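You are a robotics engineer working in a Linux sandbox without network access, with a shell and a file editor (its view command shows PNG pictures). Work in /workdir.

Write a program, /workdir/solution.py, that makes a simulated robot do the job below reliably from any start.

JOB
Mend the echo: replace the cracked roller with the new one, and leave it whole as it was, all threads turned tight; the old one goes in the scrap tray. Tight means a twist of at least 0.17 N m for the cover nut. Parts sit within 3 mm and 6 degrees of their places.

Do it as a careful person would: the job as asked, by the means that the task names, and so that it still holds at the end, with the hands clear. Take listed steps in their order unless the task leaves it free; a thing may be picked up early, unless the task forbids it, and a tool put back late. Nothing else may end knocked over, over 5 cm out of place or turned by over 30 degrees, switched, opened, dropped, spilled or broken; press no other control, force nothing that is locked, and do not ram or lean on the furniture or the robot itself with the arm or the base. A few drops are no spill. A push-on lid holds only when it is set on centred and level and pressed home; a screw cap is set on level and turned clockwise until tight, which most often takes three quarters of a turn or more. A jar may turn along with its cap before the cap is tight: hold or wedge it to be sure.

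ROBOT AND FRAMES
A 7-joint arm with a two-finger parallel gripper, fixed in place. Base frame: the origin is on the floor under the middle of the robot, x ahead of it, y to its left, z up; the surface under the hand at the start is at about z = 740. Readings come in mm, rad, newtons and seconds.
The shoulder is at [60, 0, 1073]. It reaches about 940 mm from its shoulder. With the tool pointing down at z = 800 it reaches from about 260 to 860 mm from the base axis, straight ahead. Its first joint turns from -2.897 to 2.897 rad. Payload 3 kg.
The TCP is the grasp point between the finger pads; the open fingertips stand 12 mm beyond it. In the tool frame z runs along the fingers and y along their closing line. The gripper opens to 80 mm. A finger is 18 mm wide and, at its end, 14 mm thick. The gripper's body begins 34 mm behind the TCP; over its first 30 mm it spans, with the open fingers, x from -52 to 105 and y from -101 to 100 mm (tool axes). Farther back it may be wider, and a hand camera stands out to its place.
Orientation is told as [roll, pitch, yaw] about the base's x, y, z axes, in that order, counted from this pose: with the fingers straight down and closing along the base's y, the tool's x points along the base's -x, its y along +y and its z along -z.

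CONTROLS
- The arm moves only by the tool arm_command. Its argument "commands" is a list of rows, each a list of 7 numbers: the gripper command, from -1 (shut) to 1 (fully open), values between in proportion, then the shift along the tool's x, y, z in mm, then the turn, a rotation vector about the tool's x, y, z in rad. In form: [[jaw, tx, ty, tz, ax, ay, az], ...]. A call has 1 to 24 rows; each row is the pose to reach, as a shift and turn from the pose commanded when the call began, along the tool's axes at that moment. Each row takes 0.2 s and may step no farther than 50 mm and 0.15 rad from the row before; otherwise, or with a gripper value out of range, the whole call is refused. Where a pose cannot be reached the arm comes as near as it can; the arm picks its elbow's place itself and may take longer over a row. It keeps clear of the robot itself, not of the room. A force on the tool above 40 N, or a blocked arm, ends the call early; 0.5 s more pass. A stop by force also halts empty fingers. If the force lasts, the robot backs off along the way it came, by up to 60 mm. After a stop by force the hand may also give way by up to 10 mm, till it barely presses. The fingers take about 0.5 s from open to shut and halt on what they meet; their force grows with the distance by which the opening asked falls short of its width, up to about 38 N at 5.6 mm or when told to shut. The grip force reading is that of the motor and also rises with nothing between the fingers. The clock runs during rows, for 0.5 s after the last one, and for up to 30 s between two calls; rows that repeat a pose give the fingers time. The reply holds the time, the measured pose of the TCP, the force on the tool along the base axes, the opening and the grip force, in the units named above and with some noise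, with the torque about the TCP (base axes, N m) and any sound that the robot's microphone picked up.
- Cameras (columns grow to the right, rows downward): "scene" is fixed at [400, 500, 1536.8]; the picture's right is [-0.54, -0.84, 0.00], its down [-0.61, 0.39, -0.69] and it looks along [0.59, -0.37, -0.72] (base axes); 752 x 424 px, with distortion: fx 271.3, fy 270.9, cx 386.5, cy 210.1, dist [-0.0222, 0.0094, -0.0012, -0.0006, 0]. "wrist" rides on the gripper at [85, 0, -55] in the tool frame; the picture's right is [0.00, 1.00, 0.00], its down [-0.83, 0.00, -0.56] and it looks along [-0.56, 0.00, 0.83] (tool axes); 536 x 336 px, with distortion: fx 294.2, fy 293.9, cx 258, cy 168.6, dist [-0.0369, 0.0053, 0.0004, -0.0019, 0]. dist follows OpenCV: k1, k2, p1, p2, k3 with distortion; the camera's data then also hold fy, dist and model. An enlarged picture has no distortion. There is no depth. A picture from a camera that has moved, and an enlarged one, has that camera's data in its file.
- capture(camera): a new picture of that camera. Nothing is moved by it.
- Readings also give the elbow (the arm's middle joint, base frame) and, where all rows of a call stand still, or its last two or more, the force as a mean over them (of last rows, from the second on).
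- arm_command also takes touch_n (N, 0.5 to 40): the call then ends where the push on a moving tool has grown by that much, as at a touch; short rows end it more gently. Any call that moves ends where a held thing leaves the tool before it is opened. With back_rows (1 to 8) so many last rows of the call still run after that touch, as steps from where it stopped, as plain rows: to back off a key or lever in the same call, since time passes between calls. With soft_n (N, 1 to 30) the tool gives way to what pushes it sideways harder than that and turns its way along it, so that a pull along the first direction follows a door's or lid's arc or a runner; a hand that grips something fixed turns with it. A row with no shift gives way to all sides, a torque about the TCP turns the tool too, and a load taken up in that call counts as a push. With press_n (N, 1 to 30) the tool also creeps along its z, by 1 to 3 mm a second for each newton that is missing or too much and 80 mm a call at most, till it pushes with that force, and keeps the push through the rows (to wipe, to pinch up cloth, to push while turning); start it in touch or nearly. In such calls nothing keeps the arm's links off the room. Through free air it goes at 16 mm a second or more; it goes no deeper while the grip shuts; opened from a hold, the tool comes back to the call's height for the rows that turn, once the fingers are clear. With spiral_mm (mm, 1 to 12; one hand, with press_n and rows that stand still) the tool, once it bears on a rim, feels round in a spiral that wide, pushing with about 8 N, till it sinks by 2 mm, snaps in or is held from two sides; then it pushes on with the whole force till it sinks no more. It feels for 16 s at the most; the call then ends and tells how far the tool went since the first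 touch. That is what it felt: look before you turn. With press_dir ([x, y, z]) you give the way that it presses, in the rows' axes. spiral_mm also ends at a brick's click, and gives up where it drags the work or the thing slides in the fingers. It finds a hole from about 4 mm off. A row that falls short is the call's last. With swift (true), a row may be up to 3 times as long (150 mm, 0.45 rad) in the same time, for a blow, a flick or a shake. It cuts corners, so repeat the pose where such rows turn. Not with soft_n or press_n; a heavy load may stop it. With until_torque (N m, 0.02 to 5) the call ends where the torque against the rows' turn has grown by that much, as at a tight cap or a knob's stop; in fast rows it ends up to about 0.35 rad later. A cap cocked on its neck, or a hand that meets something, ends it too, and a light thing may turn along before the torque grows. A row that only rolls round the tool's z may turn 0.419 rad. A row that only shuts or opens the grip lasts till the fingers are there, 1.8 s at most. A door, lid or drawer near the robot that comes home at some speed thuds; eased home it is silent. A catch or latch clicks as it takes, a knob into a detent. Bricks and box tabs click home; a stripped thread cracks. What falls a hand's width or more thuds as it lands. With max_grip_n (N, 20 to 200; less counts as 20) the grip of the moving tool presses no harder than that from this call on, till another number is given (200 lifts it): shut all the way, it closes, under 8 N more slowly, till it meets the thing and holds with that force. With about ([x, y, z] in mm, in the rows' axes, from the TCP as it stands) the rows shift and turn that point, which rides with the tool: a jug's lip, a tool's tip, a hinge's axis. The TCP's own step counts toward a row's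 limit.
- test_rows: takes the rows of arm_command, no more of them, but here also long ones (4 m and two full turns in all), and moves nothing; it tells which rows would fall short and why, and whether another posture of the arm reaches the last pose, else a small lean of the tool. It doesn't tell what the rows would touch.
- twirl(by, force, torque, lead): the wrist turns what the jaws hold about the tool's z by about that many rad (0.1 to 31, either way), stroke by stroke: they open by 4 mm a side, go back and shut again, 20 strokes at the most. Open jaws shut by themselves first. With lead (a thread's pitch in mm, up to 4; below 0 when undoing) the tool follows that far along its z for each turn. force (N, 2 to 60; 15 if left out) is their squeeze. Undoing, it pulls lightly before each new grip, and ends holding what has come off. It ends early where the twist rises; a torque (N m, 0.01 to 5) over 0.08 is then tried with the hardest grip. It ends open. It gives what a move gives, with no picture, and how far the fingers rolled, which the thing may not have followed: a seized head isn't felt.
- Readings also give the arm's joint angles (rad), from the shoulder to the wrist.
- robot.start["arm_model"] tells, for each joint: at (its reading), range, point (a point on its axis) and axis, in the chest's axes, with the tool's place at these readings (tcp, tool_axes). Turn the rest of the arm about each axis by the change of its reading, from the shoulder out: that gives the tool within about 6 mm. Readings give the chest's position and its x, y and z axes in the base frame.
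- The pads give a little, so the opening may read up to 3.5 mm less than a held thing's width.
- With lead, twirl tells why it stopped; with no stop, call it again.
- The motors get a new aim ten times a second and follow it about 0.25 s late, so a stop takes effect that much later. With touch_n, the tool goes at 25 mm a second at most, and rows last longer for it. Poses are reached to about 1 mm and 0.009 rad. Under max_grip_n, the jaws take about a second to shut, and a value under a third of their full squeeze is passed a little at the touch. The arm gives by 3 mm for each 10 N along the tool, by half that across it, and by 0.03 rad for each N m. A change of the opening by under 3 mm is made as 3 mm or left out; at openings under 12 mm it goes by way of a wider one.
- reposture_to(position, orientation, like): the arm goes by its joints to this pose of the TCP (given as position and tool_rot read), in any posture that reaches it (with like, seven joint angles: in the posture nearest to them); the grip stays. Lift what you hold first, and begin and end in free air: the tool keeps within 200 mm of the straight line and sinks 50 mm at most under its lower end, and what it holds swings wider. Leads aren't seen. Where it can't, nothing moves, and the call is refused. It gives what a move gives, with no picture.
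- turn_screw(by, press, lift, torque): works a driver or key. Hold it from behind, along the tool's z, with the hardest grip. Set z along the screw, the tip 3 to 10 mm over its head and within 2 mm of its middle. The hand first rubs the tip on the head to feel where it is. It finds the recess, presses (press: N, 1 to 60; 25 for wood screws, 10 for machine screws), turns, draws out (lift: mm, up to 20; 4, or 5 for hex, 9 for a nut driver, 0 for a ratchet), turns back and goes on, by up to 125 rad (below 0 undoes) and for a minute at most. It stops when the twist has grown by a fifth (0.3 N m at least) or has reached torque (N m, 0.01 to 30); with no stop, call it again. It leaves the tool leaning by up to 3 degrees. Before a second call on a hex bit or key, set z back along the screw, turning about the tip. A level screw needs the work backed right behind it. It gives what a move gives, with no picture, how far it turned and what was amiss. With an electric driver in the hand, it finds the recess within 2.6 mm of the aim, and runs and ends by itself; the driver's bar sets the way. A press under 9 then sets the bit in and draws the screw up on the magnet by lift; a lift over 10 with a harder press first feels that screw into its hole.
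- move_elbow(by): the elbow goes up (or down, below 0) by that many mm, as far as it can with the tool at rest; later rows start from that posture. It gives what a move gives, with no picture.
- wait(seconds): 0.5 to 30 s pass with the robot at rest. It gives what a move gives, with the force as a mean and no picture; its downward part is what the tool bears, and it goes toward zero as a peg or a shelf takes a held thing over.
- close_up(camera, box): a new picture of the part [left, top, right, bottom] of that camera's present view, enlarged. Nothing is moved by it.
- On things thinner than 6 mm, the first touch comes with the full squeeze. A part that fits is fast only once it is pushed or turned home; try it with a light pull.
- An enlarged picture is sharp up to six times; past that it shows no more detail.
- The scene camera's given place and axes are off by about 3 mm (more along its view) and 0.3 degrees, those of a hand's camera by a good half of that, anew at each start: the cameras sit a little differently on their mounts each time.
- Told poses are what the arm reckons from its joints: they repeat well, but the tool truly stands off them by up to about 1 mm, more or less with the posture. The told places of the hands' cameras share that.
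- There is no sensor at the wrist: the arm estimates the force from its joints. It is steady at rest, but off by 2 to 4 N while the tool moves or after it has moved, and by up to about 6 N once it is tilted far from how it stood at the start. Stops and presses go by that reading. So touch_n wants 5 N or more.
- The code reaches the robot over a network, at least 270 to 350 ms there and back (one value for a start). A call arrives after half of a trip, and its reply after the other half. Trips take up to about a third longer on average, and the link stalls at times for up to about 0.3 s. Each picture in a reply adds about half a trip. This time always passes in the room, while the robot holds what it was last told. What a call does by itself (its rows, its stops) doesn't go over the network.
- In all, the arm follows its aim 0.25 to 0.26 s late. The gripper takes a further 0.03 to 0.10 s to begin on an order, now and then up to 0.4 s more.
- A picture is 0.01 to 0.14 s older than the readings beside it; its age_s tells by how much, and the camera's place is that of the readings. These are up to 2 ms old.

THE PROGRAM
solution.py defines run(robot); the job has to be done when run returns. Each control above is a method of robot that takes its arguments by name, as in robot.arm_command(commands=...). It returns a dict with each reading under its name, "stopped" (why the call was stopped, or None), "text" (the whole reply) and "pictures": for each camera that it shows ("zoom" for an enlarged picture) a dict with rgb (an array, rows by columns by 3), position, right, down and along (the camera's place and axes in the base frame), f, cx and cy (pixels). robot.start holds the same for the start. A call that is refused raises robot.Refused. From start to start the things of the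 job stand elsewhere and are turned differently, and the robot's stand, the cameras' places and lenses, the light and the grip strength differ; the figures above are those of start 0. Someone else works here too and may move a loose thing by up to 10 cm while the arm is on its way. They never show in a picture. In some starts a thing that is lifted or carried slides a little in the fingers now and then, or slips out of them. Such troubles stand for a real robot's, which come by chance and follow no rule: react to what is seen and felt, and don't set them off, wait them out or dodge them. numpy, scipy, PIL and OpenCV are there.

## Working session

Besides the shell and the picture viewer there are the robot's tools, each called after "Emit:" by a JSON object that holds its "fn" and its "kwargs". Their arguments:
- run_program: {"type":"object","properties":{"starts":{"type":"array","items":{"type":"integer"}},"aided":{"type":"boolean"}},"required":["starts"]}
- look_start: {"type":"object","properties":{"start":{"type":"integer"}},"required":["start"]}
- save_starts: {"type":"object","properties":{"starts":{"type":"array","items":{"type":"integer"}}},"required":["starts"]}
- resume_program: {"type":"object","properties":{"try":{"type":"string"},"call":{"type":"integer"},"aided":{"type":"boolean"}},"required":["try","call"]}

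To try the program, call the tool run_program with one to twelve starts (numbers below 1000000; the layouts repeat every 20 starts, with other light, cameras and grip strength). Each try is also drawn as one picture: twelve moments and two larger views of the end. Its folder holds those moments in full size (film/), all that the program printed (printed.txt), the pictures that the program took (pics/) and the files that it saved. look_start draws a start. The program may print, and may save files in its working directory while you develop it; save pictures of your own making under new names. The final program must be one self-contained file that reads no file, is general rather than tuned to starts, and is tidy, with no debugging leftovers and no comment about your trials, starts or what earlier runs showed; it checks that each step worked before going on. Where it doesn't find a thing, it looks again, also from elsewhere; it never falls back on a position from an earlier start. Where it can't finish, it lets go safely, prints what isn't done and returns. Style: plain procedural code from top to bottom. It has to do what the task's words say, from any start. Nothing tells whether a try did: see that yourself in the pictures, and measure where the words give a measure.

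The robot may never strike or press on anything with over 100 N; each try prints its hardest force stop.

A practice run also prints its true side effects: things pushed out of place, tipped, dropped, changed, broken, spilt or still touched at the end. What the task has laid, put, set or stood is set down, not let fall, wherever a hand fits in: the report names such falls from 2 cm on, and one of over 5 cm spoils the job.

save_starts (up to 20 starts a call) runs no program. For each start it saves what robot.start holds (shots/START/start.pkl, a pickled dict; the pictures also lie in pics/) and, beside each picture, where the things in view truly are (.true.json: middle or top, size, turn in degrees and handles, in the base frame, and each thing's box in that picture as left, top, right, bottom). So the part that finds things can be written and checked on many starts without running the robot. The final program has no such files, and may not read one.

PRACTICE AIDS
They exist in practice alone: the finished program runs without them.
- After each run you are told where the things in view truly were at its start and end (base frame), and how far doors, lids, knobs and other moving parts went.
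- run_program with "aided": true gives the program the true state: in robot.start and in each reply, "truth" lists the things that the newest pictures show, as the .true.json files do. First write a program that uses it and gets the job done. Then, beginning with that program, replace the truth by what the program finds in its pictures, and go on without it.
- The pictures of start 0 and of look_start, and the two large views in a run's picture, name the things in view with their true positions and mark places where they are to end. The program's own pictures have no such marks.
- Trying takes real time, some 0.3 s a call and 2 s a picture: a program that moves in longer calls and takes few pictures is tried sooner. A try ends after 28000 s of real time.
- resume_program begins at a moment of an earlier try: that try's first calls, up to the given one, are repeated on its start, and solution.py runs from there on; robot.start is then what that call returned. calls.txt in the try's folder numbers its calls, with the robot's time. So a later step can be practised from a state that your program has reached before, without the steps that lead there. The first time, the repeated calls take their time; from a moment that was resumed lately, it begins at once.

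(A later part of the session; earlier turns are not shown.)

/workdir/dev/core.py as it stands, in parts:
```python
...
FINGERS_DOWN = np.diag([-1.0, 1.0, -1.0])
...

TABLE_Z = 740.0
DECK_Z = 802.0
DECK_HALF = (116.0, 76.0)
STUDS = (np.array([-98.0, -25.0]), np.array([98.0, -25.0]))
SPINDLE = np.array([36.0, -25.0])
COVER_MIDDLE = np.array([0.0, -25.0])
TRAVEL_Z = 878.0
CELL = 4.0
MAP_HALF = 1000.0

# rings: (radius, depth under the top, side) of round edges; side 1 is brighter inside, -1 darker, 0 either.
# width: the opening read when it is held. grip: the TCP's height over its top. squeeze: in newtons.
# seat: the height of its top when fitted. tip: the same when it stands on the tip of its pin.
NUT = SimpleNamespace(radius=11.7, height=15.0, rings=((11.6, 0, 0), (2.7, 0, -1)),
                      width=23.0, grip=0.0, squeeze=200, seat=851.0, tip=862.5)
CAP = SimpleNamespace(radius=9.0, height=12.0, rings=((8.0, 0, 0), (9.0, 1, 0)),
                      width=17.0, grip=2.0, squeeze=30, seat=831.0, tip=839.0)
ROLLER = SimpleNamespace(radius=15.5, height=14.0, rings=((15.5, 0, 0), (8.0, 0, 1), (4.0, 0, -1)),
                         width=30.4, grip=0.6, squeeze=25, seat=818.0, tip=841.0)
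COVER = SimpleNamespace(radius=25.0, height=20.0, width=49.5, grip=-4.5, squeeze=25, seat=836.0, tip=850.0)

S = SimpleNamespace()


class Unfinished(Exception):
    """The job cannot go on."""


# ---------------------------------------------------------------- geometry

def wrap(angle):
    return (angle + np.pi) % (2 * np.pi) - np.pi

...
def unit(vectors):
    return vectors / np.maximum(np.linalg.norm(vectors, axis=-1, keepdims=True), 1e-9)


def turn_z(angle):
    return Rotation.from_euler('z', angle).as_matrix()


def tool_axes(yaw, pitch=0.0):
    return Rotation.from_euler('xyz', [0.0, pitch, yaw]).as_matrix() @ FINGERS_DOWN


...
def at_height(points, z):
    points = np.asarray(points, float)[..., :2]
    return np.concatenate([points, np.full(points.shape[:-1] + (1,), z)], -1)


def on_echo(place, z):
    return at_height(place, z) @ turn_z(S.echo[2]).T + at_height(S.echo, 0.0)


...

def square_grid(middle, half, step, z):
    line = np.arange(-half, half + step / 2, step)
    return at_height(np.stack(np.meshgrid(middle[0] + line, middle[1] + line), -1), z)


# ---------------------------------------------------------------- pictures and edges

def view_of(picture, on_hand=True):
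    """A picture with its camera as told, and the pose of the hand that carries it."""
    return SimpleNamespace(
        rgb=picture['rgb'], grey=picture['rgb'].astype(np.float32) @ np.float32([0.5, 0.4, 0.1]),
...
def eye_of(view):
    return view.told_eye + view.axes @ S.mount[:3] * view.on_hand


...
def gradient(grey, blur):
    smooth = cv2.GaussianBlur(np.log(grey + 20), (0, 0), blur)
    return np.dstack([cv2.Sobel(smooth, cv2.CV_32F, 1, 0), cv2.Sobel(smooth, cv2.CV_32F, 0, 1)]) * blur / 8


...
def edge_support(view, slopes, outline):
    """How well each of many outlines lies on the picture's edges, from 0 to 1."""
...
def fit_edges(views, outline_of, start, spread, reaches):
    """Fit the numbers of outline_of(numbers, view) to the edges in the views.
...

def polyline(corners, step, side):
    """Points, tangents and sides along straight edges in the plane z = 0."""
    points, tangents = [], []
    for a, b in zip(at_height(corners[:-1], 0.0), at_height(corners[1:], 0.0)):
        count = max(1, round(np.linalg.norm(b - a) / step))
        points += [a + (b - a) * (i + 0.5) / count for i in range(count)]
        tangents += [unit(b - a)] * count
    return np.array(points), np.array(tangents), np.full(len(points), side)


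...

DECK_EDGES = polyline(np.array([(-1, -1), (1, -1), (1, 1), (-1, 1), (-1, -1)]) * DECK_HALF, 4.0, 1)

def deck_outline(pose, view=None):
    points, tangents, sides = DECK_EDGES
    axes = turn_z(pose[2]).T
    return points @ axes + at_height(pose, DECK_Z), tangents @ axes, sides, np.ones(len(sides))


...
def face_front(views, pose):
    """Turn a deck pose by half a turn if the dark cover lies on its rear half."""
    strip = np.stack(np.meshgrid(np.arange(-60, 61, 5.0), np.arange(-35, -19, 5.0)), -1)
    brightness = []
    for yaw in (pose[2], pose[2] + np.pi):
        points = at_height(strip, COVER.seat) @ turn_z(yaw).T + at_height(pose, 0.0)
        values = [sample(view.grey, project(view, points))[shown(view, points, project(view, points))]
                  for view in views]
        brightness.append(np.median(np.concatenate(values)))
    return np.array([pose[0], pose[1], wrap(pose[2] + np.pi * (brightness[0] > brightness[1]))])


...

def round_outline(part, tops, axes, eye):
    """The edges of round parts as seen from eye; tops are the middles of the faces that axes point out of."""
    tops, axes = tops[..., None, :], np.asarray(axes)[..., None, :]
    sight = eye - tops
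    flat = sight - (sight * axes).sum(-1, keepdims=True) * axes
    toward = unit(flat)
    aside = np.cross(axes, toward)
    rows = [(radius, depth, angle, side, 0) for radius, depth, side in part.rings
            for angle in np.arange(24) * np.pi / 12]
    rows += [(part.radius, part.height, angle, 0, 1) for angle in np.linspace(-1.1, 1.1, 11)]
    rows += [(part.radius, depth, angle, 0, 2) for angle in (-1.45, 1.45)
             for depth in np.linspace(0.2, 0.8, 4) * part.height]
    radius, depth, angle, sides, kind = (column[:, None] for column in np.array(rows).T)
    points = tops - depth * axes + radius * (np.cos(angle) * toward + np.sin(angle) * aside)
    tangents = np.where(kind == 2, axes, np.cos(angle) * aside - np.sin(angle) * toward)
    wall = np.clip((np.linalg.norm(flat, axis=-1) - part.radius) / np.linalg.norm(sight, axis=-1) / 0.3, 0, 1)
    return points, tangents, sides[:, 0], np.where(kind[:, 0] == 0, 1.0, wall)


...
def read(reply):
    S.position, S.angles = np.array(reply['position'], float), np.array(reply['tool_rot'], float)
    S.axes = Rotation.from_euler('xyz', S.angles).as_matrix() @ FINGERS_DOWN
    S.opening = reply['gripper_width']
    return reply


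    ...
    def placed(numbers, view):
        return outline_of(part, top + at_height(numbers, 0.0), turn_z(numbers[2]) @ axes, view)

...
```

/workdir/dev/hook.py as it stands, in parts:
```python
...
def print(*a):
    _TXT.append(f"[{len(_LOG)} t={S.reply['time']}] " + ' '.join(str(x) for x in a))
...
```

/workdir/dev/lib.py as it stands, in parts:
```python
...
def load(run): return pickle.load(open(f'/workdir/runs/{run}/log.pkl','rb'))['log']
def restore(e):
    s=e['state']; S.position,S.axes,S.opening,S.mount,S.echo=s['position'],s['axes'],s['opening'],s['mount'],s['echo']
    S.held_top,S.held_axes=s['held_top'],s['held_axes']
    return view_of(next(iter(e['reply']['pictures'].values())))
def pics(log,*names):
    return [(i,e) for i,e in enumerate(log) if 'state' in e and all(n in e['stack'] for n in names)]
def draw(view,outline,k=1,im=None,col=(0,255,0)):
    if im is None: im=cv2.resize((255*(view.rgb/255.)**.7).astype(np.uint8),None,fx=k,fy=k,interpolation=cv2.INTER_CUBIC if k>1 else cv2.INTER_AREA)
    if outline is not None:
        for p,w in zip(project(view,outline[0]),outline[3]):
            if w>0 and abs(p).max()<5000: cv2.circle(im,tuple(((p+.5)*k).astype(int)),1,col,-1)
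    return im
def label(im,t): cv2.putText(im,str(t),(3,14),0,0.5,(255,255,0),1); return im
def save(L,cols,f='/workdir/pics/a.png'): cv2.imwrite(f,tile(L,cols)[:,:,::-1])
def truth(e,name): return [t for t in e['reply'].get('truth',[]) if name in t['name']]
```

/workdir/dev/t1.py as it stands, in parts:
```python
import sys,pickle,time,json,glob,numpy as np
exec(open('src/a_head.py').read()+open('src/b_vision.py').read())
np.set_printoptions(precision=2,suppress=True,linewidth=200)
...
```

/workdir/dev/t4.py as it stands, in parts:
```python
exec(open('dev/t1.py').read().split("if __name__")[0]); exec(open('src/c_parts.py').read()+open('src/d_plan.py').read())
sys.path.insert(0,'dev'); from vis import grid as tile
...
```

```bash
cd /workdir && cp -r src src_v1 && cp dev/core.py dev/core_v1.py && python3 - <<'E'
import pickle
d=pickle.load(open('runs/017_start45/log.pkl','rb'))
import json
print(json.dumps(d['start']['arm_model'])[:1500])
E
grep -c snap runs/017_start*/log.txt; grep -h 'over \|touch' runs/017_start*/log.txt | cut -c1-110 | grep -A1 'head cover'
```

```text
{"at": [0.15446, -0.3632, 0.00052, 2.45777, 0.00035, 1.04702, 0.15499], "range": [[-2.86234, 2.86234], [-1.72788, 1.72788], [-2.86234, 2.86234], [0.10472, 3.03687], [-2.86234, 2.86234], [-0.57596, 3.12414], [-3.64774, 2.07694]], "point": [[60.0, 0.0, 0.0], [60.0, 0.0, 0.0], [-50.9, -17.3, 295.4], [25.3, -5.4, 324.7], [394.6, 52.3, 204.1], [394.6, 52.3, 204.1], [481.5, 65.9, 97.1]], "axis": [[0.0, 0.0, 1.0], [-0.1539, 0.9881, 0.0], [-0.351, -0.0547, 0.9348], [-0.1544, 0.988, -0.0002], [0.8556, 0.1336, -0.5002], [-0.1542, 0.988, 0.0002], [-0.0001, 0.0001, -1.0]], "slides": [false, false, false, false, false, false, false], "tcp": [481.5, 65.9, -2.9], "tool_axes": [[-1.0, 0.0001, 0.0001], [0.0001, 1.0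, 0.0001], [-0.0001, 0.0001, -1.0]]}
runs/017_start40/log.txt:1
runs/017_start41/log.txt:1
runs/017_start42/log.txt:1
runs/017_start44/log.txt:0
runs/017_start45/log.txt:1
runs/017_start46/log.txt:0
runs/017_start47/log.txt:0
runs/017_start48/log.txt:2
runs/017_start49/log.txt:0
runs/017_start50/log.txt:1
runs/017_start51/log.txt:1
runs/017_start52/log.txt:1
[102 t=246.6]   measure head cover 0.84 0.87 [-0.07 -0.12  0.  ] [-0.07 -0.12  0.  ]
[113 t=265.1]   set down head cover [-1.04 -0.28 -0.5 ]
[169 t=348.9]   over new roller [-0.16 -0.64 -0.1 ] -0.0002654026415243038 [ 0.   -0.01]
--
[190 t=385.0] pick head cover [504.24 136.59 760.  ] -0.55 0.0
[194 t=390.4]   measure head cover 0.64 0.75 [0.24 0.04 0.  ] [0.24 0.04 0.  ]
[206 t=407.4]   over head cover [0.07 0.18 0.1 ] 0.0024974114563276473 [ 0.01 -0.  ]
[207 t=408.7]   touch [-0.13  0.18 14.2 ]
--
[102 t=244.3]   measure head cover 0.79 0.86 [ 0.03 -0.18  0.  ] [ 0.03 -0.18  0.  ]
[114 t=267.0]   set down head cover [ 0.17 -0.52 -0.5 ]
[170 t=349.7]   over new roller [-0.36  0.95  0.1 ] 0.005287021960252769 [-0.  0.]
--
[191 t=383.4] pick head cover [621.66  12.38 760.  ] -0.28 0.0
[195 t=388.6]   measure head cover 0.66 0.73 [-0.11 -0.    0.  ] [-0.11 -0.   -0.  ]
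[208 t=409.3]   over head cover [ 0.58 -0.19 -0.3 ] 0.002654687902042596 [ 0.   -0.01]
[209 t=411.2]   touch [0.38 0.01 0.2 ]
--
[102 t=247.1]   measure head cover 0.8 0.77 [-0.22 -0.25  0.  ] [-0.22 -0.25 -0.  ]
[114 t=269.6]   set down head cover [ 0.09  0.25 -0.3 ]
[187 t=377.6]   over new roller [ 0.11 -0.31 -0.1 ] -0.0038045470570544637 [-0.  0.]
--
[208 t=412.4] pick head cover [504.55 -21.14 760.  ] -0.75 0.0
[212 t=418.1]   measure head cover 0.77 0.7 [0.18 0.46 0.  ] [ 0.18  0.46 -0.  ]
[225 t=439.1]   over head cover [-0.41  0.37  0.3 ] 0.0048779676526216065 [ 0. -0.]
[226 t=440.5]   touch [ 0.09 -0.13 14.2 ]
--
[102 t=242.4]   measure head cover 0.82 0.77 [ 0.12 -0.16  0.  ] [ 0.12 -0.16 -0.  ]
[22 t=40.2]   measure cover nut 0.8 0.6 [ 0.07 -0.15  0.  ] [ 0.07 -0.15  0.  ]
--
[102 t=241.8]   measure head cover 0.72 0.71 [0.04 0.12 0.  ] [ 1.04  0.12 -0.01]
[113 t=261.6]   set down head cover [-0.9  -1.02 -0.3 ]
[169 t=343.5]   over new roller [ 0.23 -0.72  0.9 ] 0.00245932690346784 [-0.  0.]
--
[190 t=377.6] pick head cover [642.39  33.61 760.  ] 2.29 0.0
[194 t=383.2]   measure head cover 0.65 0.82 [-0.02 -0.3   0.  ] [-0.02 -0.3  -0.  ]
[206 t=400.6]   over head cover [-0.26  0.02 -0.1 ] 0.0010315813594594658 [-0.   -0.01]
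[207 t=402.5]   touch [0.34 0.42 0.8 ]
--
[109 t=253.9]   measure head cover 0.8 0.84 [-0.36  0.22  0.  ] [ 0.64  0.22 -0.  ]
[120 t=273.4]   set down head cover [-0.17  1.12 -0.6 ]
[23 t=42.5]   measure cover nut 0.77 0.63 [-0.04 -0.19  0.  ] [-0.04 -0.19  0.  ]
--
[103 t=243.7]   measure head cover 0.66 0.6 [ 0.26 -0.27  0.  ] [ 0.26 -0.27  0.  ]
[114 t=263.0]   set down head cover [ 0.08 -1.13 -0.2 ]
[170 t=348.4]   over new roller [-0.33 -0.08 -0.3 ] 0.004693154599320071 [0. 0.]
--
[191 t=380.6] pick head cover [630.2  113.33 760.  ] 2.16 0.0
[195 t=386.7]   measure head cover 0.69 0.79 [ 0.21 -0.07  0.  ] [ 0.21 -0.07 -0.  ]
[207 t=405.0]   over head cover [ 0.23 -0.32 -0.6 ] -0.00024396117526581662 [0. 0.]
[208 t=407.0]   touch [0.73 0.68 0.5 ]
--
[100 t=229.6]   measure head cover 0.84 0.79 [ 0.02 -0.1   0.  ] [ 0.02 -0.1  -0.  ]
[22 t=38.9]   measure cover nut 0.79 0.76 [-0.07 -0.23  0.  ] [-0.07 -0.23  0.  ]
--
[102 t=244.4]   measure head cover 0.67 0.62 [-0.02 -0.41  0.  ] [-0.02 -0.41  0.  ]
[113 t=265.1]   set down head cover [-0.12 -0.95 -0.5 ]
[185 t=376.2]   over new roller [ 0.61  0.11 -0.4 ] -0.005392916933613989 [ 0. -0.]
--
[206 t=411.7] pick head cover [654.82 -75.86 760.  ] 1.43 0.0
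[210 t=416.3]   measure head cover 0.59 0.61 [0.19 0.94 0.  ] [ 0.19 -0.06 -0.  ]
[222 t=435.0]   over head cover [-0.06 -0.01 -0.7 ] -0.004772422458541481 [-0.  0.]
[223 t=437.0]   touch [ 0.74 -0.11  0.4 ]
--
[102 t=235.4]   measure head cover 0.69 0.71 [0.11 0.1  0.  ] [0.11 0.1  0.  ]
[113 t=254.6]   set down head cover [-0.31  0.79  0.4 ]
[170 t=337.0]   over new roller [-0.13  0.38  0.1 ] 0.0014093675456674504 [0.01 0.  ]
--
[191 t=371.3] pick head cover [421.4 506.3 760. ] 1.15 0.0
[195 t=376.3]   measure head cover 0.4 0.37 [ 0.06 -0.02  0.  ] [ 0.06 -0.02 -0.  ]
[207 t=393.2]   over head cover [-0.29 -0.44 -0.1 ] -0.004139766208619555 [ 0. -0.]
[208 t=394.4]   touch [ 0.01 -0.44 15.9 ]
--
[100 t=233.2]   measure head cover 0.74 0.72 [-0.06  0.03  0.  ] [-0.06  0.03  0.  ]
[111 t=252.5]   set down head cover [ 0.02 -0.48 -0.2 ]
[167 t=335.5]   over new roller [ 0.76 -0.13  0.5 ] 0.006393341607151104 [ 0. -0.]
--
[188 t=372.1] pick head cover [473.65 230.96 760.  ] 1.85 0.0
[192 t=377.8]   measure head cover 0.73 0.79 [0.15 0.23 0.  ] [ 0.15  0.23 -0.  ]
[204 t=394.6]   over head cover [-0.13 -0.43  0.2 ] 0.0004921211225306088 [0. 0.]
[205 t=396.5]   touch [0.27 0.37 0.6 ]
```

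```bash
cd /workdir && cat > dev/t9.py <<'E'
exec(open('/workdir/dev/lib.py').read())
L=[]
for run in ('017_start45','017_start48','017_start50'):
    log=load(run)
    for i,e in pics(log):
        if e['name']=='close_up' and ('cap' in (e['state']['held'] or '') and 'set_down' not in e['stack'] and 'put_on' not in e['stack'] or 'roller' in (e['state']['held'] or '') and 'cap' not in e['state']['held'] and ('put_on' in e['stack'] or 'set_down' in e['stack'])):
            v=restore(e); L.append(label(cv2.resize(draw(v,None,1),(400,251)),f'{run[4:]} {i} {v.rgb.shape}'))
save(L,4)
E
python3 dev/t9.py
```

```text
(no output)
```

View /workdir/pics/a.png

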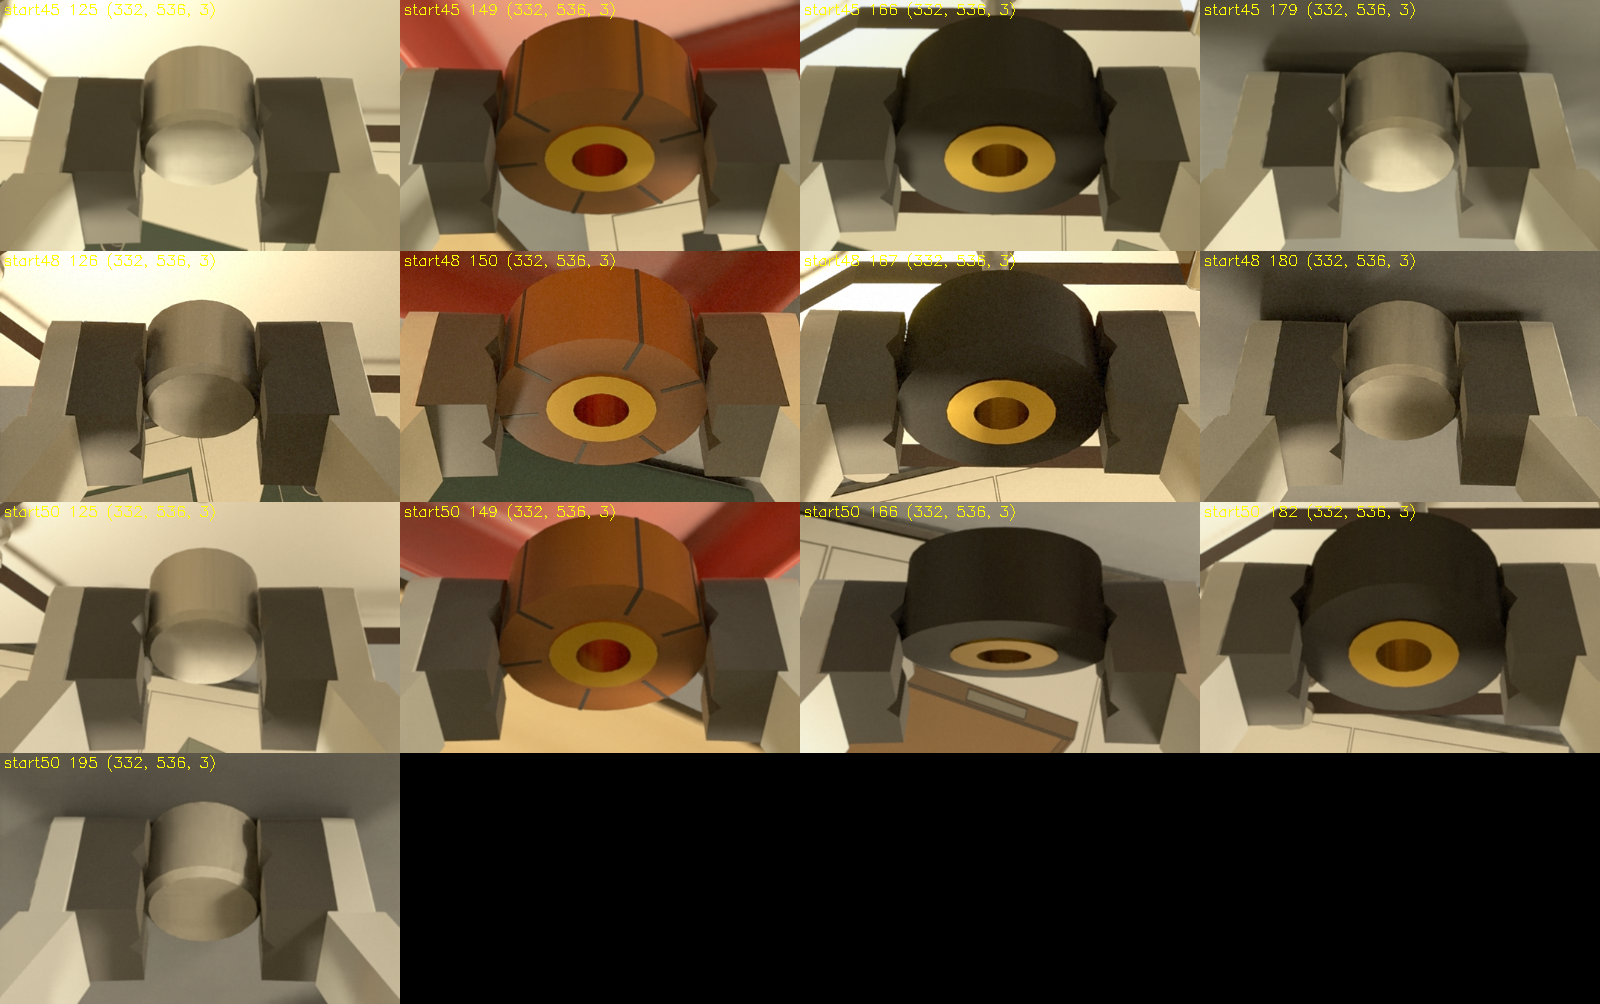

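```bash
cd /workdir && python3 - <<'E'
p='src/a_head.py'; s=open(p).read()
a=s.index("TABLE_Z = 740.0"); b=s.index("S = SimpleNamespace()")
s=s[:a]+'''TABLE_Z = 740.0
DECK_Z = 802.0
DECK_HALF = (116.0, 76.0)
STUDS = ((-98.0, -25.0), (98.0, -25.0))
SPINDLE = (36.0, -25.0)
COVER_MIDDLE = (0.0, -25.0)
NUT_SPOTS = ((-46.0, 27.0), (52.0, 28.0))
CAP_SPOT = (4.0, 27.0)
TAPE_LOOP = ((-72, -9), (67, -9), (101, 19), (73, 61), (-62, 63), (-101, 20), (-72, -9))
# The echo's body, knobs, tape guides, heads, capstan, spindle and studs: x, y, half x, half y, top.
FIXTURES = ((0, 0, 119, 79, DECK_Z), (48, -85, 43, 5, 785),
            (-59.5, 59.5, 6, 6, 815), (70, 57.5, 6, 6, 815), (-97.5, 20.5, 6, 6, 815), (97.5, 21.5, 6, 6, 815),
            (-56, -16.5, 5, 5, 814), (-33, -16.5, 5, 5, 814), (-9.5, -16.5, 5, 5, 814), (36, -6, 2, 2, 820),
            (36, -25, 2, 2, 827), (-98, -25, 4, 4, 847), (98, -25, 4, 4, 847))
TRAVEL_Z = 900.0
LEAN_RANGE = (-0.42, 0.75)
CELL = 4.0
MAP_HALF = 1000.0

# faces: the round edges on the upper and on the lower face, each as (radius, depth, side), where
# side 1 is brighter inside, -1 darker, 0 either. width: the opening read when the part is held.
# grip: the TCP's height over its middle. squeeze: in newtons. seat: the height of its middle when
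# fitted. tip: the same when it stands on the tip of its pin.
NUT = SimpleNamespace(radius=11.7, height=15.0, width=23.0, grip=8.5, squeeze=120, seat=843.5, tip=854.5,
                      faces=(((11.6, 0, 0), (2.7, 0, -1)), ((11.6, 0, 0), (6.0, 0, 0))))
CAP = SimpleNamespace(radius=9.0, height=12.0, width=17.0, grip=8.0, squeeze=30, seat=825.0, tip=833.0,
                      faces=(((8.0, 0, 0), (9.0, 1, 0)), ((9.0, 0, 0), (4.0, 0, -1))))
ROLLER = SimpleNamespace(radius=15.5, height=14.0, width=30.4, grip=7.6, squeeze=25, seat=811.0, tip=834.0,
                         faces=(((15.5, 0, 0), (8.0, 0, 1), (4.0, 0, -1)),) * 2)
COVER = SimpleNamespace(radius=25.0, height=20.0, width=49.5, grip=5.5, squeeze=25, seat=826.0, tip=840.0)

'''+s[b:]
s=s.replace('''class Unfinished(Exception):
    """The job cannot go on."""
''','''class Setback(Exception):
    """A step went wrong and can be tried again."""


class Unfinished(Exception):
    """The job cannot go on."""
''')
s=s.replace('''def tool_axes(yaw, pitch=0.0):
    return Rotation.from_euler('xyz', [0.0, pitch, yaw]).as_matrix() @ FINGERS_DOWN
''','''def euler_axes(angles):
    return Rotation.from_euler('xyz', angles).as_matrix()


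def tool_axes(yaw, pitch=0.0):
    return euler_axes([0.0, pitch, yaw]) @ FINGERS_DOWN


def yaw_of(axes):
    return np.arctan2(axes[1, 0], axes[0, 0])
''')
s=s.replace('''def on_echo(place, z):
    return at_height(place, z) @ turn_z(S.echo[2]).T + at_height(S.echo, 0.0)
''','''def placed(points, pose):
    """Points of a thing that stands at pose, which is x, y and yaw, in the base frame."""
    return points @ turn_z(pose[2]).T + at_height(pose, 0.0)


def on_echo(place, z):
    return placed(at_height(place, z), S.echo)
''')
s=s.replace('''def square_grid(middle, half, step, z):
    line = np.arange(-half, half + step / 2, step)
    return at_height(np.stack(np.meshgrid(middle[0] + line, middle[1] + line), -1), z)
''','''def square_grid(middle, half, step, z):
    line = np.arange(-half, half + step / 2, step)
    return at_height(np.stack(np.meshgrid(middle[0] + line, middle[1] + line), -1), z)


def block(xs, ys, zs, step):
    """Points no more than step apart that fill a box, given by its ranges along x, y and z."""
    lines = [np.linspace(low, high, int(np.ceil((high - low) / step)) + 1) for low, high in (xs, ys, zs)]
    return np.stack(np.meshgrid(*lines), -1).reshape(-1, 3)
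''')
open(p,'w').write(s)

p='src/c_parts.py'; s=open(p).read()
a=s.index("def round_outline"); 
s=s[:a]+'''# ---------------------------------------------------------------- the parts in pictures

def round_outline(part, middles, axes, eye):
    """The edges of round parts as seen from eye: points, tangents, sides and weights."""
    middles, axis = middles[..., None, :], axes[..., None, :, 2]
    sight = eye - middles
    upper = (sight * axis).sum(-1, keepdims=True) > 0
    axis = np.where(upper, axis, -axis)
    over = (sight * axis).sum(-1, keepdims=True)
    flat = sight - over * axis
    toward = unit(flat)
    aside = np.cross(axis, toward)
    tables = [np.array([(radius, depth, angle, side, 0) for radius, depth, side in rings
                        for angle in np.arange(20) * np.pi / 10]
                       + [(part.radius, part.height, angle, 0, 1) for angle in np.linspace(-1.1, 1.1, 11)]
                       + [(part.radius, depth * part.height, angle, 0, 2) for angle in (-1.5, 1.5)
                          for depth in (0.2, 0.4, 0.6, 0.8)]) for rings in part.faces]
    radius, depth, angle, sides, kind = np.split(np.where(upper, *tables), 5, axis=-1)
    points = middles + (part.height / 2 - depth) * axis + radius * (np.cos(angle) * toward + np.sin(angle) * aside)
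    tangents = np.where(kind == 2, axis, np.cos(angle) * aside - np.sin(angle) * toward)
    distance = np.linalg.norm(sight, axis=-1, keepdims=True)
    wall = np.clip((np.linalg.norm(flat, axis=-1, keepdims=True) - part.radius) / distance / 0.3, 0, 1)
    face = np.clip((over - part.height / 2) / distance / 0.2, 0, 1)
    weights = np.where(kind > 0, wall, np.where((radius < 0.8 * part.radius) | (np.cos(angle) > 0), face, 1.0))
    return points, tangents, sides[..., 0], weights[..., 0]


def cover_edges():
    """Points, tangents and sides of the dark end frames and ears, and of the clear hood's long edges."""
    half = [polyline(np.array(corners, float), step, side, z) for corners, step, side, z in (
        ([(80, 13), (80, 25), (73, 25), (73, -25), (80, -25), (80, -13)], 5.0, -1, 10.0),
        ([(82, -12), (110, -12), (110, 12), (82, 12)], 5.0, -1, 10.0),
        ([(70, 25), (-70, 25)], 14.0, 0, 10.0), ([(70, 25), (-70, 25)], 20.0, 0, -10.0))]
    points, tangents, sides = (np.concatenate(column) for column in zip(*half))
    return np.vstack([points, points * [-1, -1, 1]]), np.vstack([tangents, -tangents]), np.tile(sides, 2)


COVER_EDGES = cover_edges()


def cover_outline(middles, axes, eye):
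    points, tangents, sides = COVER_EDGES
    points = middles[..., None, :] + points @ np.swapaxes(axes, -1, -2)
    tangents = np.broadcast_to(tangents @ np.swapaxes(axes, -1, -2), points.shape)
    up = axes[..., None, :, 2]
    facing = ((eye - points) * np.cross(tangents, up)).sum(-1) > 0
    return points - 3.0 * (facing & (sides != 0))[..., None] * up, tangents, sides, np.ones(points.shape[:-1])


def part_outline(part, middles, axes, view):
    if part is COVER:
        return cover_outline(middles, axes, eye_of(view))
    return round_outline(part, middles, axes, eye_of(view))


def pixels_per_mm(view, points):
    return view.focal[0] / np.median(np.linalg.norm(points - eye_of(view), axis=-1))


def pose_scores(views, part, middles, axes, grain):
    """How well the views confirm each of many poses of a part, from 0 to 1; grain is the error allowed."""
    scores = np.zeros(len(middles))
    for view in views:
        slopes = gradient(view.grey, max(0.9, 0.6 * grain * pixels_per_mm(view, middles)))
        for first in range(0, len(middles), 2000):
            some = slice(first, first + 2000)
            scores[some] += edge_support(view, slopes, part_outline(part, middles[some], axes[some], view))
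    return scores / len(views)


def nudged(middles, axes, steps):
    return middles + steps[..., :3], Rotation.from_rotvec(steps[..., 3:]).as_matrix() @ axes


def fit_pose(views, part, middle, axes, freedom):
    """The score, middle and axes of the pose that fits the views best.

    Each row of freedom is a shift and a turn by which the part may be off the given pose, either way.
    """
    random = np.random.default_rng(0)
    freedom = np.array(freedom, float)
    count = 150 * len(freedom) ** 2
    best = np.zeros((1, len(freedom)))
    for spread, grain in ((1.0, 1.5), (0.3, 1.0), (0.12, 0.7), (0.05, 0.5)):
        tries = random.choice(best, count) + spread * random.uniform(-1, 1, (count, len(freedom)))
        tries = np.vstack([best, np.clip(tries, -1, 1)])
        scores = pose_scores(views, part, *nudged(middle, axes, tries @ freedom), grain)
        best = tries[np.argsort(-scores)[:20]]

    def outline_of(numbers, view):
        return part_outline(part, *nudged(middle, axes, numbers @ freedom), view)

    scale = pixels_per_mm(views[0], middle)
    numbers = fit_edges(views, outline_of, best[0], np.full(len(freedom), 0.1),
                        (max(2, round(0.6 * scale)), max(2, round(0.35 * scale))))[0]
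    return (scores.max(), *nudged(middle, axes, numbers @ freedom))


def freedom_of(shifts=(), turns=()):
    return [[*shift, 0, 0, 0] for shift in shifts] + [[0, 0, 0, *turn] for turn in turns]


'''
open(p,'w').write(s)
p='src/b_vision.py'; s=open(p).read()
s=s.replace('''def polyline(corners, step, side):
    """Points, tangents and sides along straight edges in the plane z = 0."""
    points, tangents = [], []
    for a, b in zip(at_height(corners[:-1], 0.0), at_height(corners[1:], 0.0)):''','''def polyline(corners, step, side, z):
    """Points, tangents and sides along level, straight edges."""
    points, tangents = [], []
    for a, b in zip(at_height(corners[:-1], z), at_height(corners[1:], z)):''')
s=s.replace("* DECK_HALF, 4.0, 1)","* DECK_HALF, 4.0, 1, DECK_Z)")
s=s.replace('''    axes = turn_z(pose[2]).T
    return points @ axes + at_height(pose, DECK_Z), tangents @ axes, sides, np.ones(len(sides))''','''    return placed(points, pose), tangents @ turn_z(pose[2]).T, sides, np.ones(len(sides))''')
s=s.replace("points = at_height(strip, COVER.seat) @ turn_z(yaw).T + at_height(pose, 0.0)","points = placed(at_height(strip, COVER.seat + COVER.height / 2), (pose[0], pose[1], yaw))")
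open(p,'w').write(s)
E
cat src/a_*.py src/b_*.py src/c_*.py > dev/core.py
cat > dev/t10.py <<'E'
exec(open('/workdir/dev/lib.py').read())
R={}
L=[]
for run in sorted(glob.glob('runs/017_start*')):
    run=run[5:]; log=load(run)
    for i,e in pics(log,'inspect_held'):
        s=e['state']; n=s['held']
        if not n: continue
        v=restore(e); part={'cover nut':NUT,'head cover':COVER,'roller cap':CAP}.get(n,ROLLER)
        T=[t for t in truth(e,n) if 'yaw' in t]
        if not T: continue
        t=min(T,key=lambda t:np.linalg.norm(np.array(t['centre'])-v.position))
        if np.linalg.norm(np.array(t['centre'])-v.position)>30: continue
        axes=v.axes@s['held_axes']
        if part is NUT: axes=np.eye(3)
        mid=v.position+v.axes@s['held_top']-axes[:,2]*part.height/2
        x,y,z=v.axes.T
        t0=time.time()
        sc,m,a=fit_pose([v],part,mid,axes,freedom_of([10*x,(20 if part is COVER else 10)*z],[(0.15 if part is COVER else 0.4)*y]))
        err=v.axes.T@(m-t['centre']); e0=v.axes.T@(mid-t['centre']); tilt=np.degrees(np.arcsin(a[:,2]@x*1.0-axes[:,2]@x))
        R.setdefault(n,[]).append([sc,err[0],err[2],tilt,e0[0],e0[2],t['tilt'],time.time()-t0])
        if abs(err[[0,2]]).max()>1.6 or sc<0.45 or abs(abs(tilt)-t['tilt'])>3:
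            print(run,i,n,np.array(R[n][-1]))
            L.append(label(cv2.resize(draw(v,part_outline(part,m,a,v),1),(400,251)),f'{run[4:]} {i}'))
for n,r in R.items():
    r=np.array(r); print(n,len(r),'min score',r[:,0].min(),'\n med',np.median(r,0),'\n std',r.std(0))
if L: save(L[:20],4)
E
python3 dev/t10.py
```

```text
017_start40 52 cover nut [ 0.77 -3.77  1.56  2.48 -0.6   0.5   1.    0.15]
017_start40 55 cover nut [ 0.59 -9.82  5.55  5.66 -0.4   0.3   0.    0.14]
017_start40 90 cover nut [ 0.64 -9.27  4.85  4.64  0.94 -0.    0.    0.14]
017_start40 93 cover nut [ 0.58 -9.36  5.33  5.24  0.47  0.29  0.    0.13]
017_start40 107 head cover [ 0.31  0.72  0.44 -0.1   0.36  0.6   0.    0.18]
017_start40 110 head cover [ 0.27  0.09 -0.49 -0.18 -0.25 -0.1   0.    0.19]
017_start40 125 roller cap [  0.58  -5.39   6.03 -11.54   0.53  -0.8    0.     0.14]
017_start40 128 roller cap [  0.58  -5.44   6.79 -11.44  -0.13  -0.4    0.     0.13]
017_start40 149 cracked roller [ 0.69 -1.81  1.26  0.42 -0.22 -0.    0.    0.18]
017_start40 166 new roller [ 0.74 -2.12  1.27  1.48 -0.02 -0.2   0.    0.18]
017_start40 179 roller cap [  0.53 -10.24   9.52   1.9   -0.1   -0.     0.     0.14]
017_start40 184 roller cap [  0.49 -10.3   -3.6  -18.33  -0.38   0.4    0.     0.14]
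017_start40 198 head cover [ 0.28  0.51  0.49  0.24  0.41 -0.    0.    0.18]
017_start40 203 head cover [ 0.3   0.79  6.68 -3.88  0.14 -0.1   0.    0.18]
017_start40 217 cover nut [  0.66 -10.67   6.88   5.7    0.04   0.5    0.     0.14]
017_start40 222 cover nut [ 0.68 -8.02  3.99  5.34  0.19 -0.5   0.    0.14]
017_start40 263 cover nut [ 0.68 -8.8   6.08  5.    0.28  0.5   0.    0.14]
017_start40 268 cover nut [ 0.68 -9.69  6.1   4.53  0.29  0.5   0.    0.14]
017_start41 49 cover nut [ 0.59 -9.31  5.73  5.    0.01  0.5   0.    0.14]
017_start41 52 cover nut [ 0.67 -9.22  6.4   4.98  0.64  0.4   0.    0.14]
017_start41 93 cover nut [ 0.59 -7.99  4.95  4.78  1.77  0.2   0.    0.14]
017_start41 107 head cover [ 0.28 -0.29  0.84  0.43 -0.17  0.9   0.    0.19]
017_start41 111 head cover [ 0.26  0.12  0.13  0.08 -0.53 -0.1   0.    0.18]
017_start41 126 roller cap [  0.63  -6.06   7.76 -13.14   0.3   -0.3    0.     0.14]
017_start41 129 roller cap [ 0.6   4.58 -3.37 -3.32  0.01 -0.4   0.    0.14]
017_start41 180 roller cap [  0.7   -7.73   7.58 -11.48  -0.06  -0.     0.     0.14]
017_start41 185 roller cap [  0.61  -7.88  -4.44 -18.27   0.43   0.4    0.     0.14]
017_start41 199 head cover [ 0.26 -0.27  0.17  2.24  0.56  0.    0.    0.19]
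017_start41 205 head cover [ 0.26 -2.24 -2.27  7.62  0.15 -0.1   0.    0.19]
017_start41 218 cover nut [ 0.71 -7.68  5.58  3.88  0.74  0.5   0.    0.14]
017_start41 223 cover nut [ 0.53 -9.73  5.65  5.43  0.57  0.1   0.    0.14]
017_start41 264 cover nut [ 0.68 -4.27  3.43  3.57  0.95  0.5   1.    0.15]
017_start41 269 cover nut [ 0.55 -7.2   4.17  5.83  0.5  -0.1   1.    0.14]
017_start42 49 cover nut [  0.58 -10.36   5.68   5.98  -0.47  -0.3    0.     0.12]
017_start42 52 cover nut [ 0.51 -9.75  4.63 10.31  0.19 -0.5   0.    0.12]
017_start42 90 cover nut [ 0.62  3.02 -2.98 -0.57  1.99  0.39  0.    0.12]
017_start42 93 cover nut [ 0.49 -8.86  5.07  4.08  1.48  0.19  0.    0.12]
017_start42 107 head cover [ 0.3  -0.06 -0.16  0.11 -0.43  0.3   0.    0.16]
017_start42 111 head cover [ 0.25  1.38  0.86 -1.53  0.5   0.9   0.    0.16]
017_start42 126 roller cap [  0.62  -7.62   7.86 -12.66  -0.32   0.2    1.     0.12]
017_start42 129 roller cap [ 0.52 -7.74  4.25 -4.2  -0.16 -0.5   1.    0.12]
017_start42 144 cracked roller [ 0.87 -1.63  0.49  0.99 -0.12  0.    0.    0.17]
017_start42 167 new roller [ 0.82 -1.7   0.4   0.51  0.1   0.07  0.    0.16]
017_start42 184 new roller [ 0.79 -2.01  0.29  1.14 -0.6   0.1   0.    0.17]
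017_start42 202 roller cap [  0.58  -4.29  -9.84 -25.    -0.24   0.     0.     0.13]
017_start42 216 head cover [ 0.26  0.07  1.99 -0.12  0.42 -0.    0.    0.16]
017_start42 222 head cover [ 0.29  0.14  0.26 -0.05  0.27  0.    0.    0.16]
017_start42 236 cover nut [ 0.71 -5.08  3.02  2.05 -0.87  0.5   0.    0.13]
017_start42 241 cover nut [ 0.62 -8.92  4.87  6.8  -0.64 -0.    0.    0.13]
017_start42 282 cover nut [  0.66 -10.04   4.96   5.58  -0.33  -0.5    0.     0.13]
017_start42 287 cover nut [ 0.72 -4.4   2.36  3.66 -0.25  0.3   0.    0.13]
017_start44 49 cover nut [ 0.59 -9.11  5.31  4.8  -0.03  0.    0.    0.13]
017_start44 53 cover nut [  0.57 -10.68   6.65   5.18  -0.42  -3.7    0.     0.13]
017_start44 90 cover nut [ 0.66 -5.63  3.35  2.27  2.93  0.47  1.    0.13]
017_start44 107 head cover [ 0.28 -2.13  6.42  1.14 -0.81  0.6   0.    0.15]
017_start45 55 cover nut [ 0.67 -9.77  6.1   4.82 -0.78  0.4   1.    0.13]
017_start45 90 cover nut [ 0.69 -6.43  3.97  3.48 -0.07  0.    0.    0.13]
017_start45 93 cover nut [  0.56 -11.11   6.14   8.17  -1.14  -0.9    0.     0.13]
017_start45 107 head cover [ 0.26 -0.75  5.7  -0.49 -0.08  1.    0.    0.17]
017_start45 110 head cover [ 0.23 -0.31  1.56  1.48  0.47 -0.1   0.    0.16]
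017_start45 125 roller cap [  0.61  -7.16   8.6  -14.29  -0.68   0.2    0.     0.13]
017_start45 128 roller cap [ 0.57  5.84 -4.38 -7.78 -0.44 -0.2   0.    0.13]
017_start45 149 cracked roller [ 0.72 -1.14  1.74  1.66  1.37  0.29  0.    0.17]
017_start45 166 new roller [ 0.78 -1.64  1.48  0.65 -0.09  0.4   0.    0.18]
017_start45 179 roller cap [ 0.71  3.28 -2.15 -1.    0.39 -0.    0.    0.13]
017_start45 184 roller cap [ 0.65  7.67 -5.56 -0.07  0.41  0.6   0.    0.14]
017_start45 198 head cover [ 0.23 -0.03  0.66  1.46  0.74 -0.    0.    0.18]
017_start45 203 head cover [ 0.28 -0.59  1.47  1.77  0.45 -0.5   0.    0.18]
017_start45 216 cover nut [ 0.76 -7.4   5.34  4.41  1.01  0.5   1.    0.13]
017_start45 221 cover nut [ 0.65 -2.48  0.84  0.76 -0.04  0.    1.    0.13]
017_start45 262 cover nut [ 0.67 -9.64  5.97  5.94  0.28  0.5   0.    0.13]
017_start45 267 cover nut [ 0.69  1.64 -0.27  0.82  0.93  0.3   0.    0.13]
017_start46 52 cover nut [ 0.53 -2.83  1.47  1.04  0.81 -0.    1.    0.12]
017_start47 53 cover nut [  0.53 -11.2    4.74  16.49  -1.33  -0.21   0.     0.13]
017_start47 56 cover nut [ 0.57 -5.52  3.43  2.7  -1.6   0.59  0.    0.13]
017_start47 97 cover nut [ 0.58 -3.55  2.07  0.6   1.17  0.08  1.    0.13]
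017_start47 114 head cover [ 0.27 -1.74  8.76 -0.72  0.17  0.5   0.    0.15]
017_start47 117 head cover [ 0.24 -0.46  0.93  0.57  0.55 -0.4   0.    0.15]
017_start47 132 roller cap [ 0.65  2.93 -2.35 -0.    0.16 -0.2   0.    0.13]
017_start47 135 roller cap [  0.48  -7.65   8.5  -17.18  -0.16  -0.     0.     0.12]
017_start48 53 cover nut [ 0.7   2.76 -1.76  0.49  2.11  0.29  1.    0.14]
017_start48 56 cover nut [  0.58 -10.18   5.54   4.67  -0.03   1.     0.     0.13]
017_start48 91 cover nut [ 0.66 -1.82  0.73  2.18  0.07  0.2   0.    0.14]
017_start48 94 cover nut [  0.53 -10.34   4.58  15.45  -0.24   0.2    0.     0.14]
017_start48 108 head cover [ 0.26 -0.87  5.43 -0.72 -0.51  0.2   0.    0.18]
017_start48 111 head cover [ 0.25 -0.45  1.27  1.27 -0.06 -0.2   0.    0.18]
017_start48 126 roller cap [ 0.69  2.39 -1.96 -1.19 -0.02  0.7   0.    0.13]
017_start48 129 roller cap [ 0.64  2.34 -1.95 -0.76  0.03  0.1   0.    0.13]
017_start48 144 cracked roller [ 0.65 -1.86  1.85  0.8   0.46  1.3   0.    0.18]
017_start48 150 cracked roller [ 0.6  -1.99  1.23  0.53  0.71  0.1   1.    0.19]
017_start48 167 new roller [ 0.73 -1.77  1.19  1.98  0.05 -0.5   0.    0.18]
017_start48 180 roller cap [ 0.71  1.58 -2.01 -1.07 -1.08 -0.    0.    0.14]
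017_start48 185 roller cap [  0.59  -6.68  -5.32 -12.52  -0.19   0.4    0.     0.13]
017_start48 199 head cover [ 0.26  0.75  3.23 -2.36  0.13 -0.    0.    0.18]
017_start48 204 head cover [ 0.27 -1.99  1.39  3.65 -0.53 -1.    0.    0.18]
017_start48 222 cover nut [ 0.62 -5.67  3.15  2.67  0.62  0.1   0.    0.14]
017_start48 263 cover nut [ 0.68 -8.69  5.7   4.82 -0.17  0.5   0.    0.14]
017_start49 50 cover nut [  0.61 -11.25   4.8   13.17  -0.07  -0.5    0.     0.13]
017_start49 53 cover nut [ 0.54 -8.48  4.43  7.09  0.52 -0.7   0.    0.12]
017_start49 88 cover nut [ 0.59 -9.22  5.72  4.76  0.27  0.6   0.    0.12]
017_start49 91 cover nut [  0.69  -8.72  -6.37 -20.71   0.14  -0.2    0.     0.12]
017_start49 105 head cover [  0.34   0.     1.36  -3.37  -0.69 -15.9    3.     0.16]
017_start50 55 cover nut [  0.66 -10.04   5.94   5.28  -0.2    0.19   0.     0.13]
017_start50 90 cover nut [ 0.65 -7.66  4.73  4.37 -0.01  0.5   0.    0.13]
017_start50 93 cover nut [  0.58 -11.29   5.01  17.96  -0.68   0.51   0.     0.13]
017_start50 107 head cover [ 0.29 -2.43  6.28  2.17  0.23  0.2   0.    0.19]
017_start50 110 head cover [ 0.26 -1.21 -0.33  0.98  0.19 -0.1   1.    0.17]
017_start50 125 roller cap [  0.68  -7.61   8.22 -12.69  -0.4    0.21   0.     0.13]
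017_start50 128 roller cap [ 0.67  2.71 -1.83 -0.74 -0.31  0.1   1.    0.13]
017_start50 143 cracked roller [ 0.81 -1.68  0.38  0.84 -0.46 -0.3   0.    0.18]
017_start50 162 new roller [ 0.63  3.18 -1.81 -0.41  1.11 -0.4   0.    0.17]
017_start50 166 new roller [ 0.86 -2.09  1.03  0.26 -0.2  -0.46  0.    0.17]
017_start50 195 roller cap [ 0.68  2.75 -2.11 -0.32  0.09 -0.    0.    0.14]
017_start50 200 roller cap [ 0.58 -7.91 -0.51 -9.59 -1.12 -0.3   0.    0.15]
017_start50 214 head cover [ 0.29 -0.51  0.14  0.12 -0.36 -0.    0.    0.2 ]
017_start50 219 head cover [ 0.29  0.44  1.07  0.5  -0.04  0.6   0.    0.2 ]
017_start50 232 cover nut [ 0.75 -4.05  2.61  1.86 -0.42  0.5   1.    0.16]
017_start50 237 cover nut [ 0.59  1.96 -1.37 -0.2  -0.06  0.2   1.    0.15]
017_start50 278 cover nut [ 0.68 -8.65  4.89  3.86 -0.78  0.5   0.    0.15]
017_start50 283 cover nut [ 0.61 -5.44  3.46  3.14  0.39  0.3   0.    0.14]
017_start51 52 cover nut [ 0.56 -4.57  2.58  1.88  1.44  0.1   0.    0.13]
017_start51 55 cover nut [ 0.62 -8.66  5.78  3.92  1.13 -0.9   1.    0.13]
017_start51 107 head cover [ 0.28 -0.39  1.47  4.57  0.43 -1.    4.    0.16]
017_start51 110 head cover [ 0.25  0.39 -0.37  4.88  0.77 -1.2   4.    0.15]
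017_start51 125 roller cap [ 0.65 -4.65  6.03 -9.8   0.91  0.2   0.    0.13]
017_start51 128 roller cap [ 0.56 -7.42  3.68  4.52 -0.26 -0.5   0.    0.13]
017_start51 149 cracked roller [ 0.87 -2.05  0.42  1.66 -0.32 -0.7   0.    0.17]
017_start51 167 new roller [ 0.81 -1.88  0.86  0.04 -0.1  -0.1   0.    0.16]
017_start51 180 roller cap [  0.65  -7.48   7.4  -12.12  -0.18  -0.     0.     0.13]
017_start51 185 roller cap [ 0.6   8.2  -8.01  4.82 -0.67  0.1   0.    0.13]
017_start51 199 head cover [ 0.27  0.59  0.67  0.56  0.94 -0.    0.    0.16]
017_start51 204 head cover [ 0.27  0.57  3.25 -1.66 -5.57 -1.58  0.    0.17]
017_start52 50 cover nut [ 0.58 -9.64  5.43  4.92 -0.63  0.4   0.    0.13]
017_start52 53 cover nut [ 0.63 -9.76  5.11  6.25 -0.3   0.    0.    0.13]
017_start52 88 cover nut [ 0.62 -6.83  3.57  4.08 -0.42  0.2   0.    0.12]
017_start52 91 cover nut [ 0.7  -3.84  1.66  3.04 -0.57 -0.5   0.    0.12]
017_start52 105 head cover [ 0.24 -2.29  0.23  4.88 -0.93  1.2   0.    0.16]
017_start52 108 head cover [ 0.25 -0.36  1.32  0.05 -1.48  0.99  1.    0.16]
017_start52 123 roller cap [  0.65  -5.31   6.3  -17.14   0.46   0.3    0.     0.12]
017_start52 126 roller cap [ 0.66  1.86 -1.93 -0.84 -0.65  0.3   0.    0.12]
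017_start52 141 cracked roller [ 0.77 -1.7   0.55 -0.22  0.01  0.    0.    0.16]
017_start52 147 cracked roller [ 0.81 -2.38  0.13  1.85 -0.25  0.1   0.    0.16]
017_start52 164 new roller [ 0.81 -1.72  0.32  1.23 -0.5  -0.4   0.    0.17]
017_start52 177 roller cap [ 0.73  1.75 -1.78 -0.75 -0.19  0.    0.    0.12]
017_start52 182 roller cap [  0.56  -1.58  -8.77 -16.13  -0.77  -0.5    0.     0.12]
017_start52 196 head cover [ 0.24  1.    2.06 -2.57 -0.26 -0.    0.    0.16]
017_start52 201 head cover [ 0.3  -2.46  6.95  1.38 -1.03 -0.9   0.    0.17]
017_start52 214 cover nut [  0.72 -10.     5.83   5.43  -0.36   0.5    0.     0.13]
017_start52 219 cover nut [  0.58 -10.1    5.65   5.72  -0.79   0.6    0.     0.12]
017_start52 260 cover nut [  0.74 -10.06   6.17   5.01  -0.37   0.5    0.     0.13]
017_start52 265 cover nut [ 0.64 -7.15  3.01  4.79 -0.85 -0.5   0.    0.13]
cover nut 71 min score 0.49110074213187593 
 med [ 0.64 -8.48  4.73  4.53  0.04  0.29  0.    0.13] 
 std [0.06 4.   2.61 4.61 0.98 0.63 0.41 0.01]
head cover 36 min score 0.23222386603064243 
 med [ 0.27 -0.28  1.17  0.34  0.14 -0.    0.    0.17] 
 std [0.02 1.03 2.53 2.31 1.07 2.69 1.03 0.01]
roller cap 34 min score 0.4794819955636812 
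 med [ 0.61 -4.98 -1.8  -8.69 -0.16  0.    0.    0.13] 
 std [0.06 5.46 5.71 7.67 0.44 0.33 0.28 0.01]
cracked roller 18 min score 0.5492890526550205 
 med [ 0.76 -1.45  0.52  0.96 -0.02 -0.    0.    0.17] 
 std [0.09 0.69 0.55 0.9  0.6  0.47 0.37 0.01]
new roller 20 min score 0.6299668275612166 
 med [ 0.81 -0.9   0.25  0.46 -0.07 -0.    0.    0.18] 
 std [0.06 1.28 0.77 0.67 0.48 0.27 0.   0.01]
```

```bash
cd /workdir && cat > dev/t11.py <<'E'
exec(open('/workdir/dev/lib.py').read())
L=[]
for run,ii in (('017_start52',(214,219,177,164,196)),('017_start45',(216,267,179,166,203))):
    log=load(run)
    for i in ii:
        e=log[i]; s=e['state']; n=s['held']
        v=restore(e); part={'cover nut':NUT,'head cover':COVER,'roller cap':CAP}.get(n,ROLLER)
        axes=v.axes@s['held_axes']
        if part is NUT: axes=np.eye(3)
        mid=v.position+v.axes@s['held_top']-axes[:,2]*part.height/2
        o=part_outline(part,mid,axes,v)
        sc=[round(float(pose_scores([v],part,mid[None],axes[None],g)[0]),2) for g in (1.5,1,.5,.2)]
        L.append(label(draw(v,o,1),f'{run[4:]} {i} {sc}'))
save([cv2.resize(x,(536,336)) for x in L],3)
E
python3 dev/t11.py
```

```text
(no output)
```

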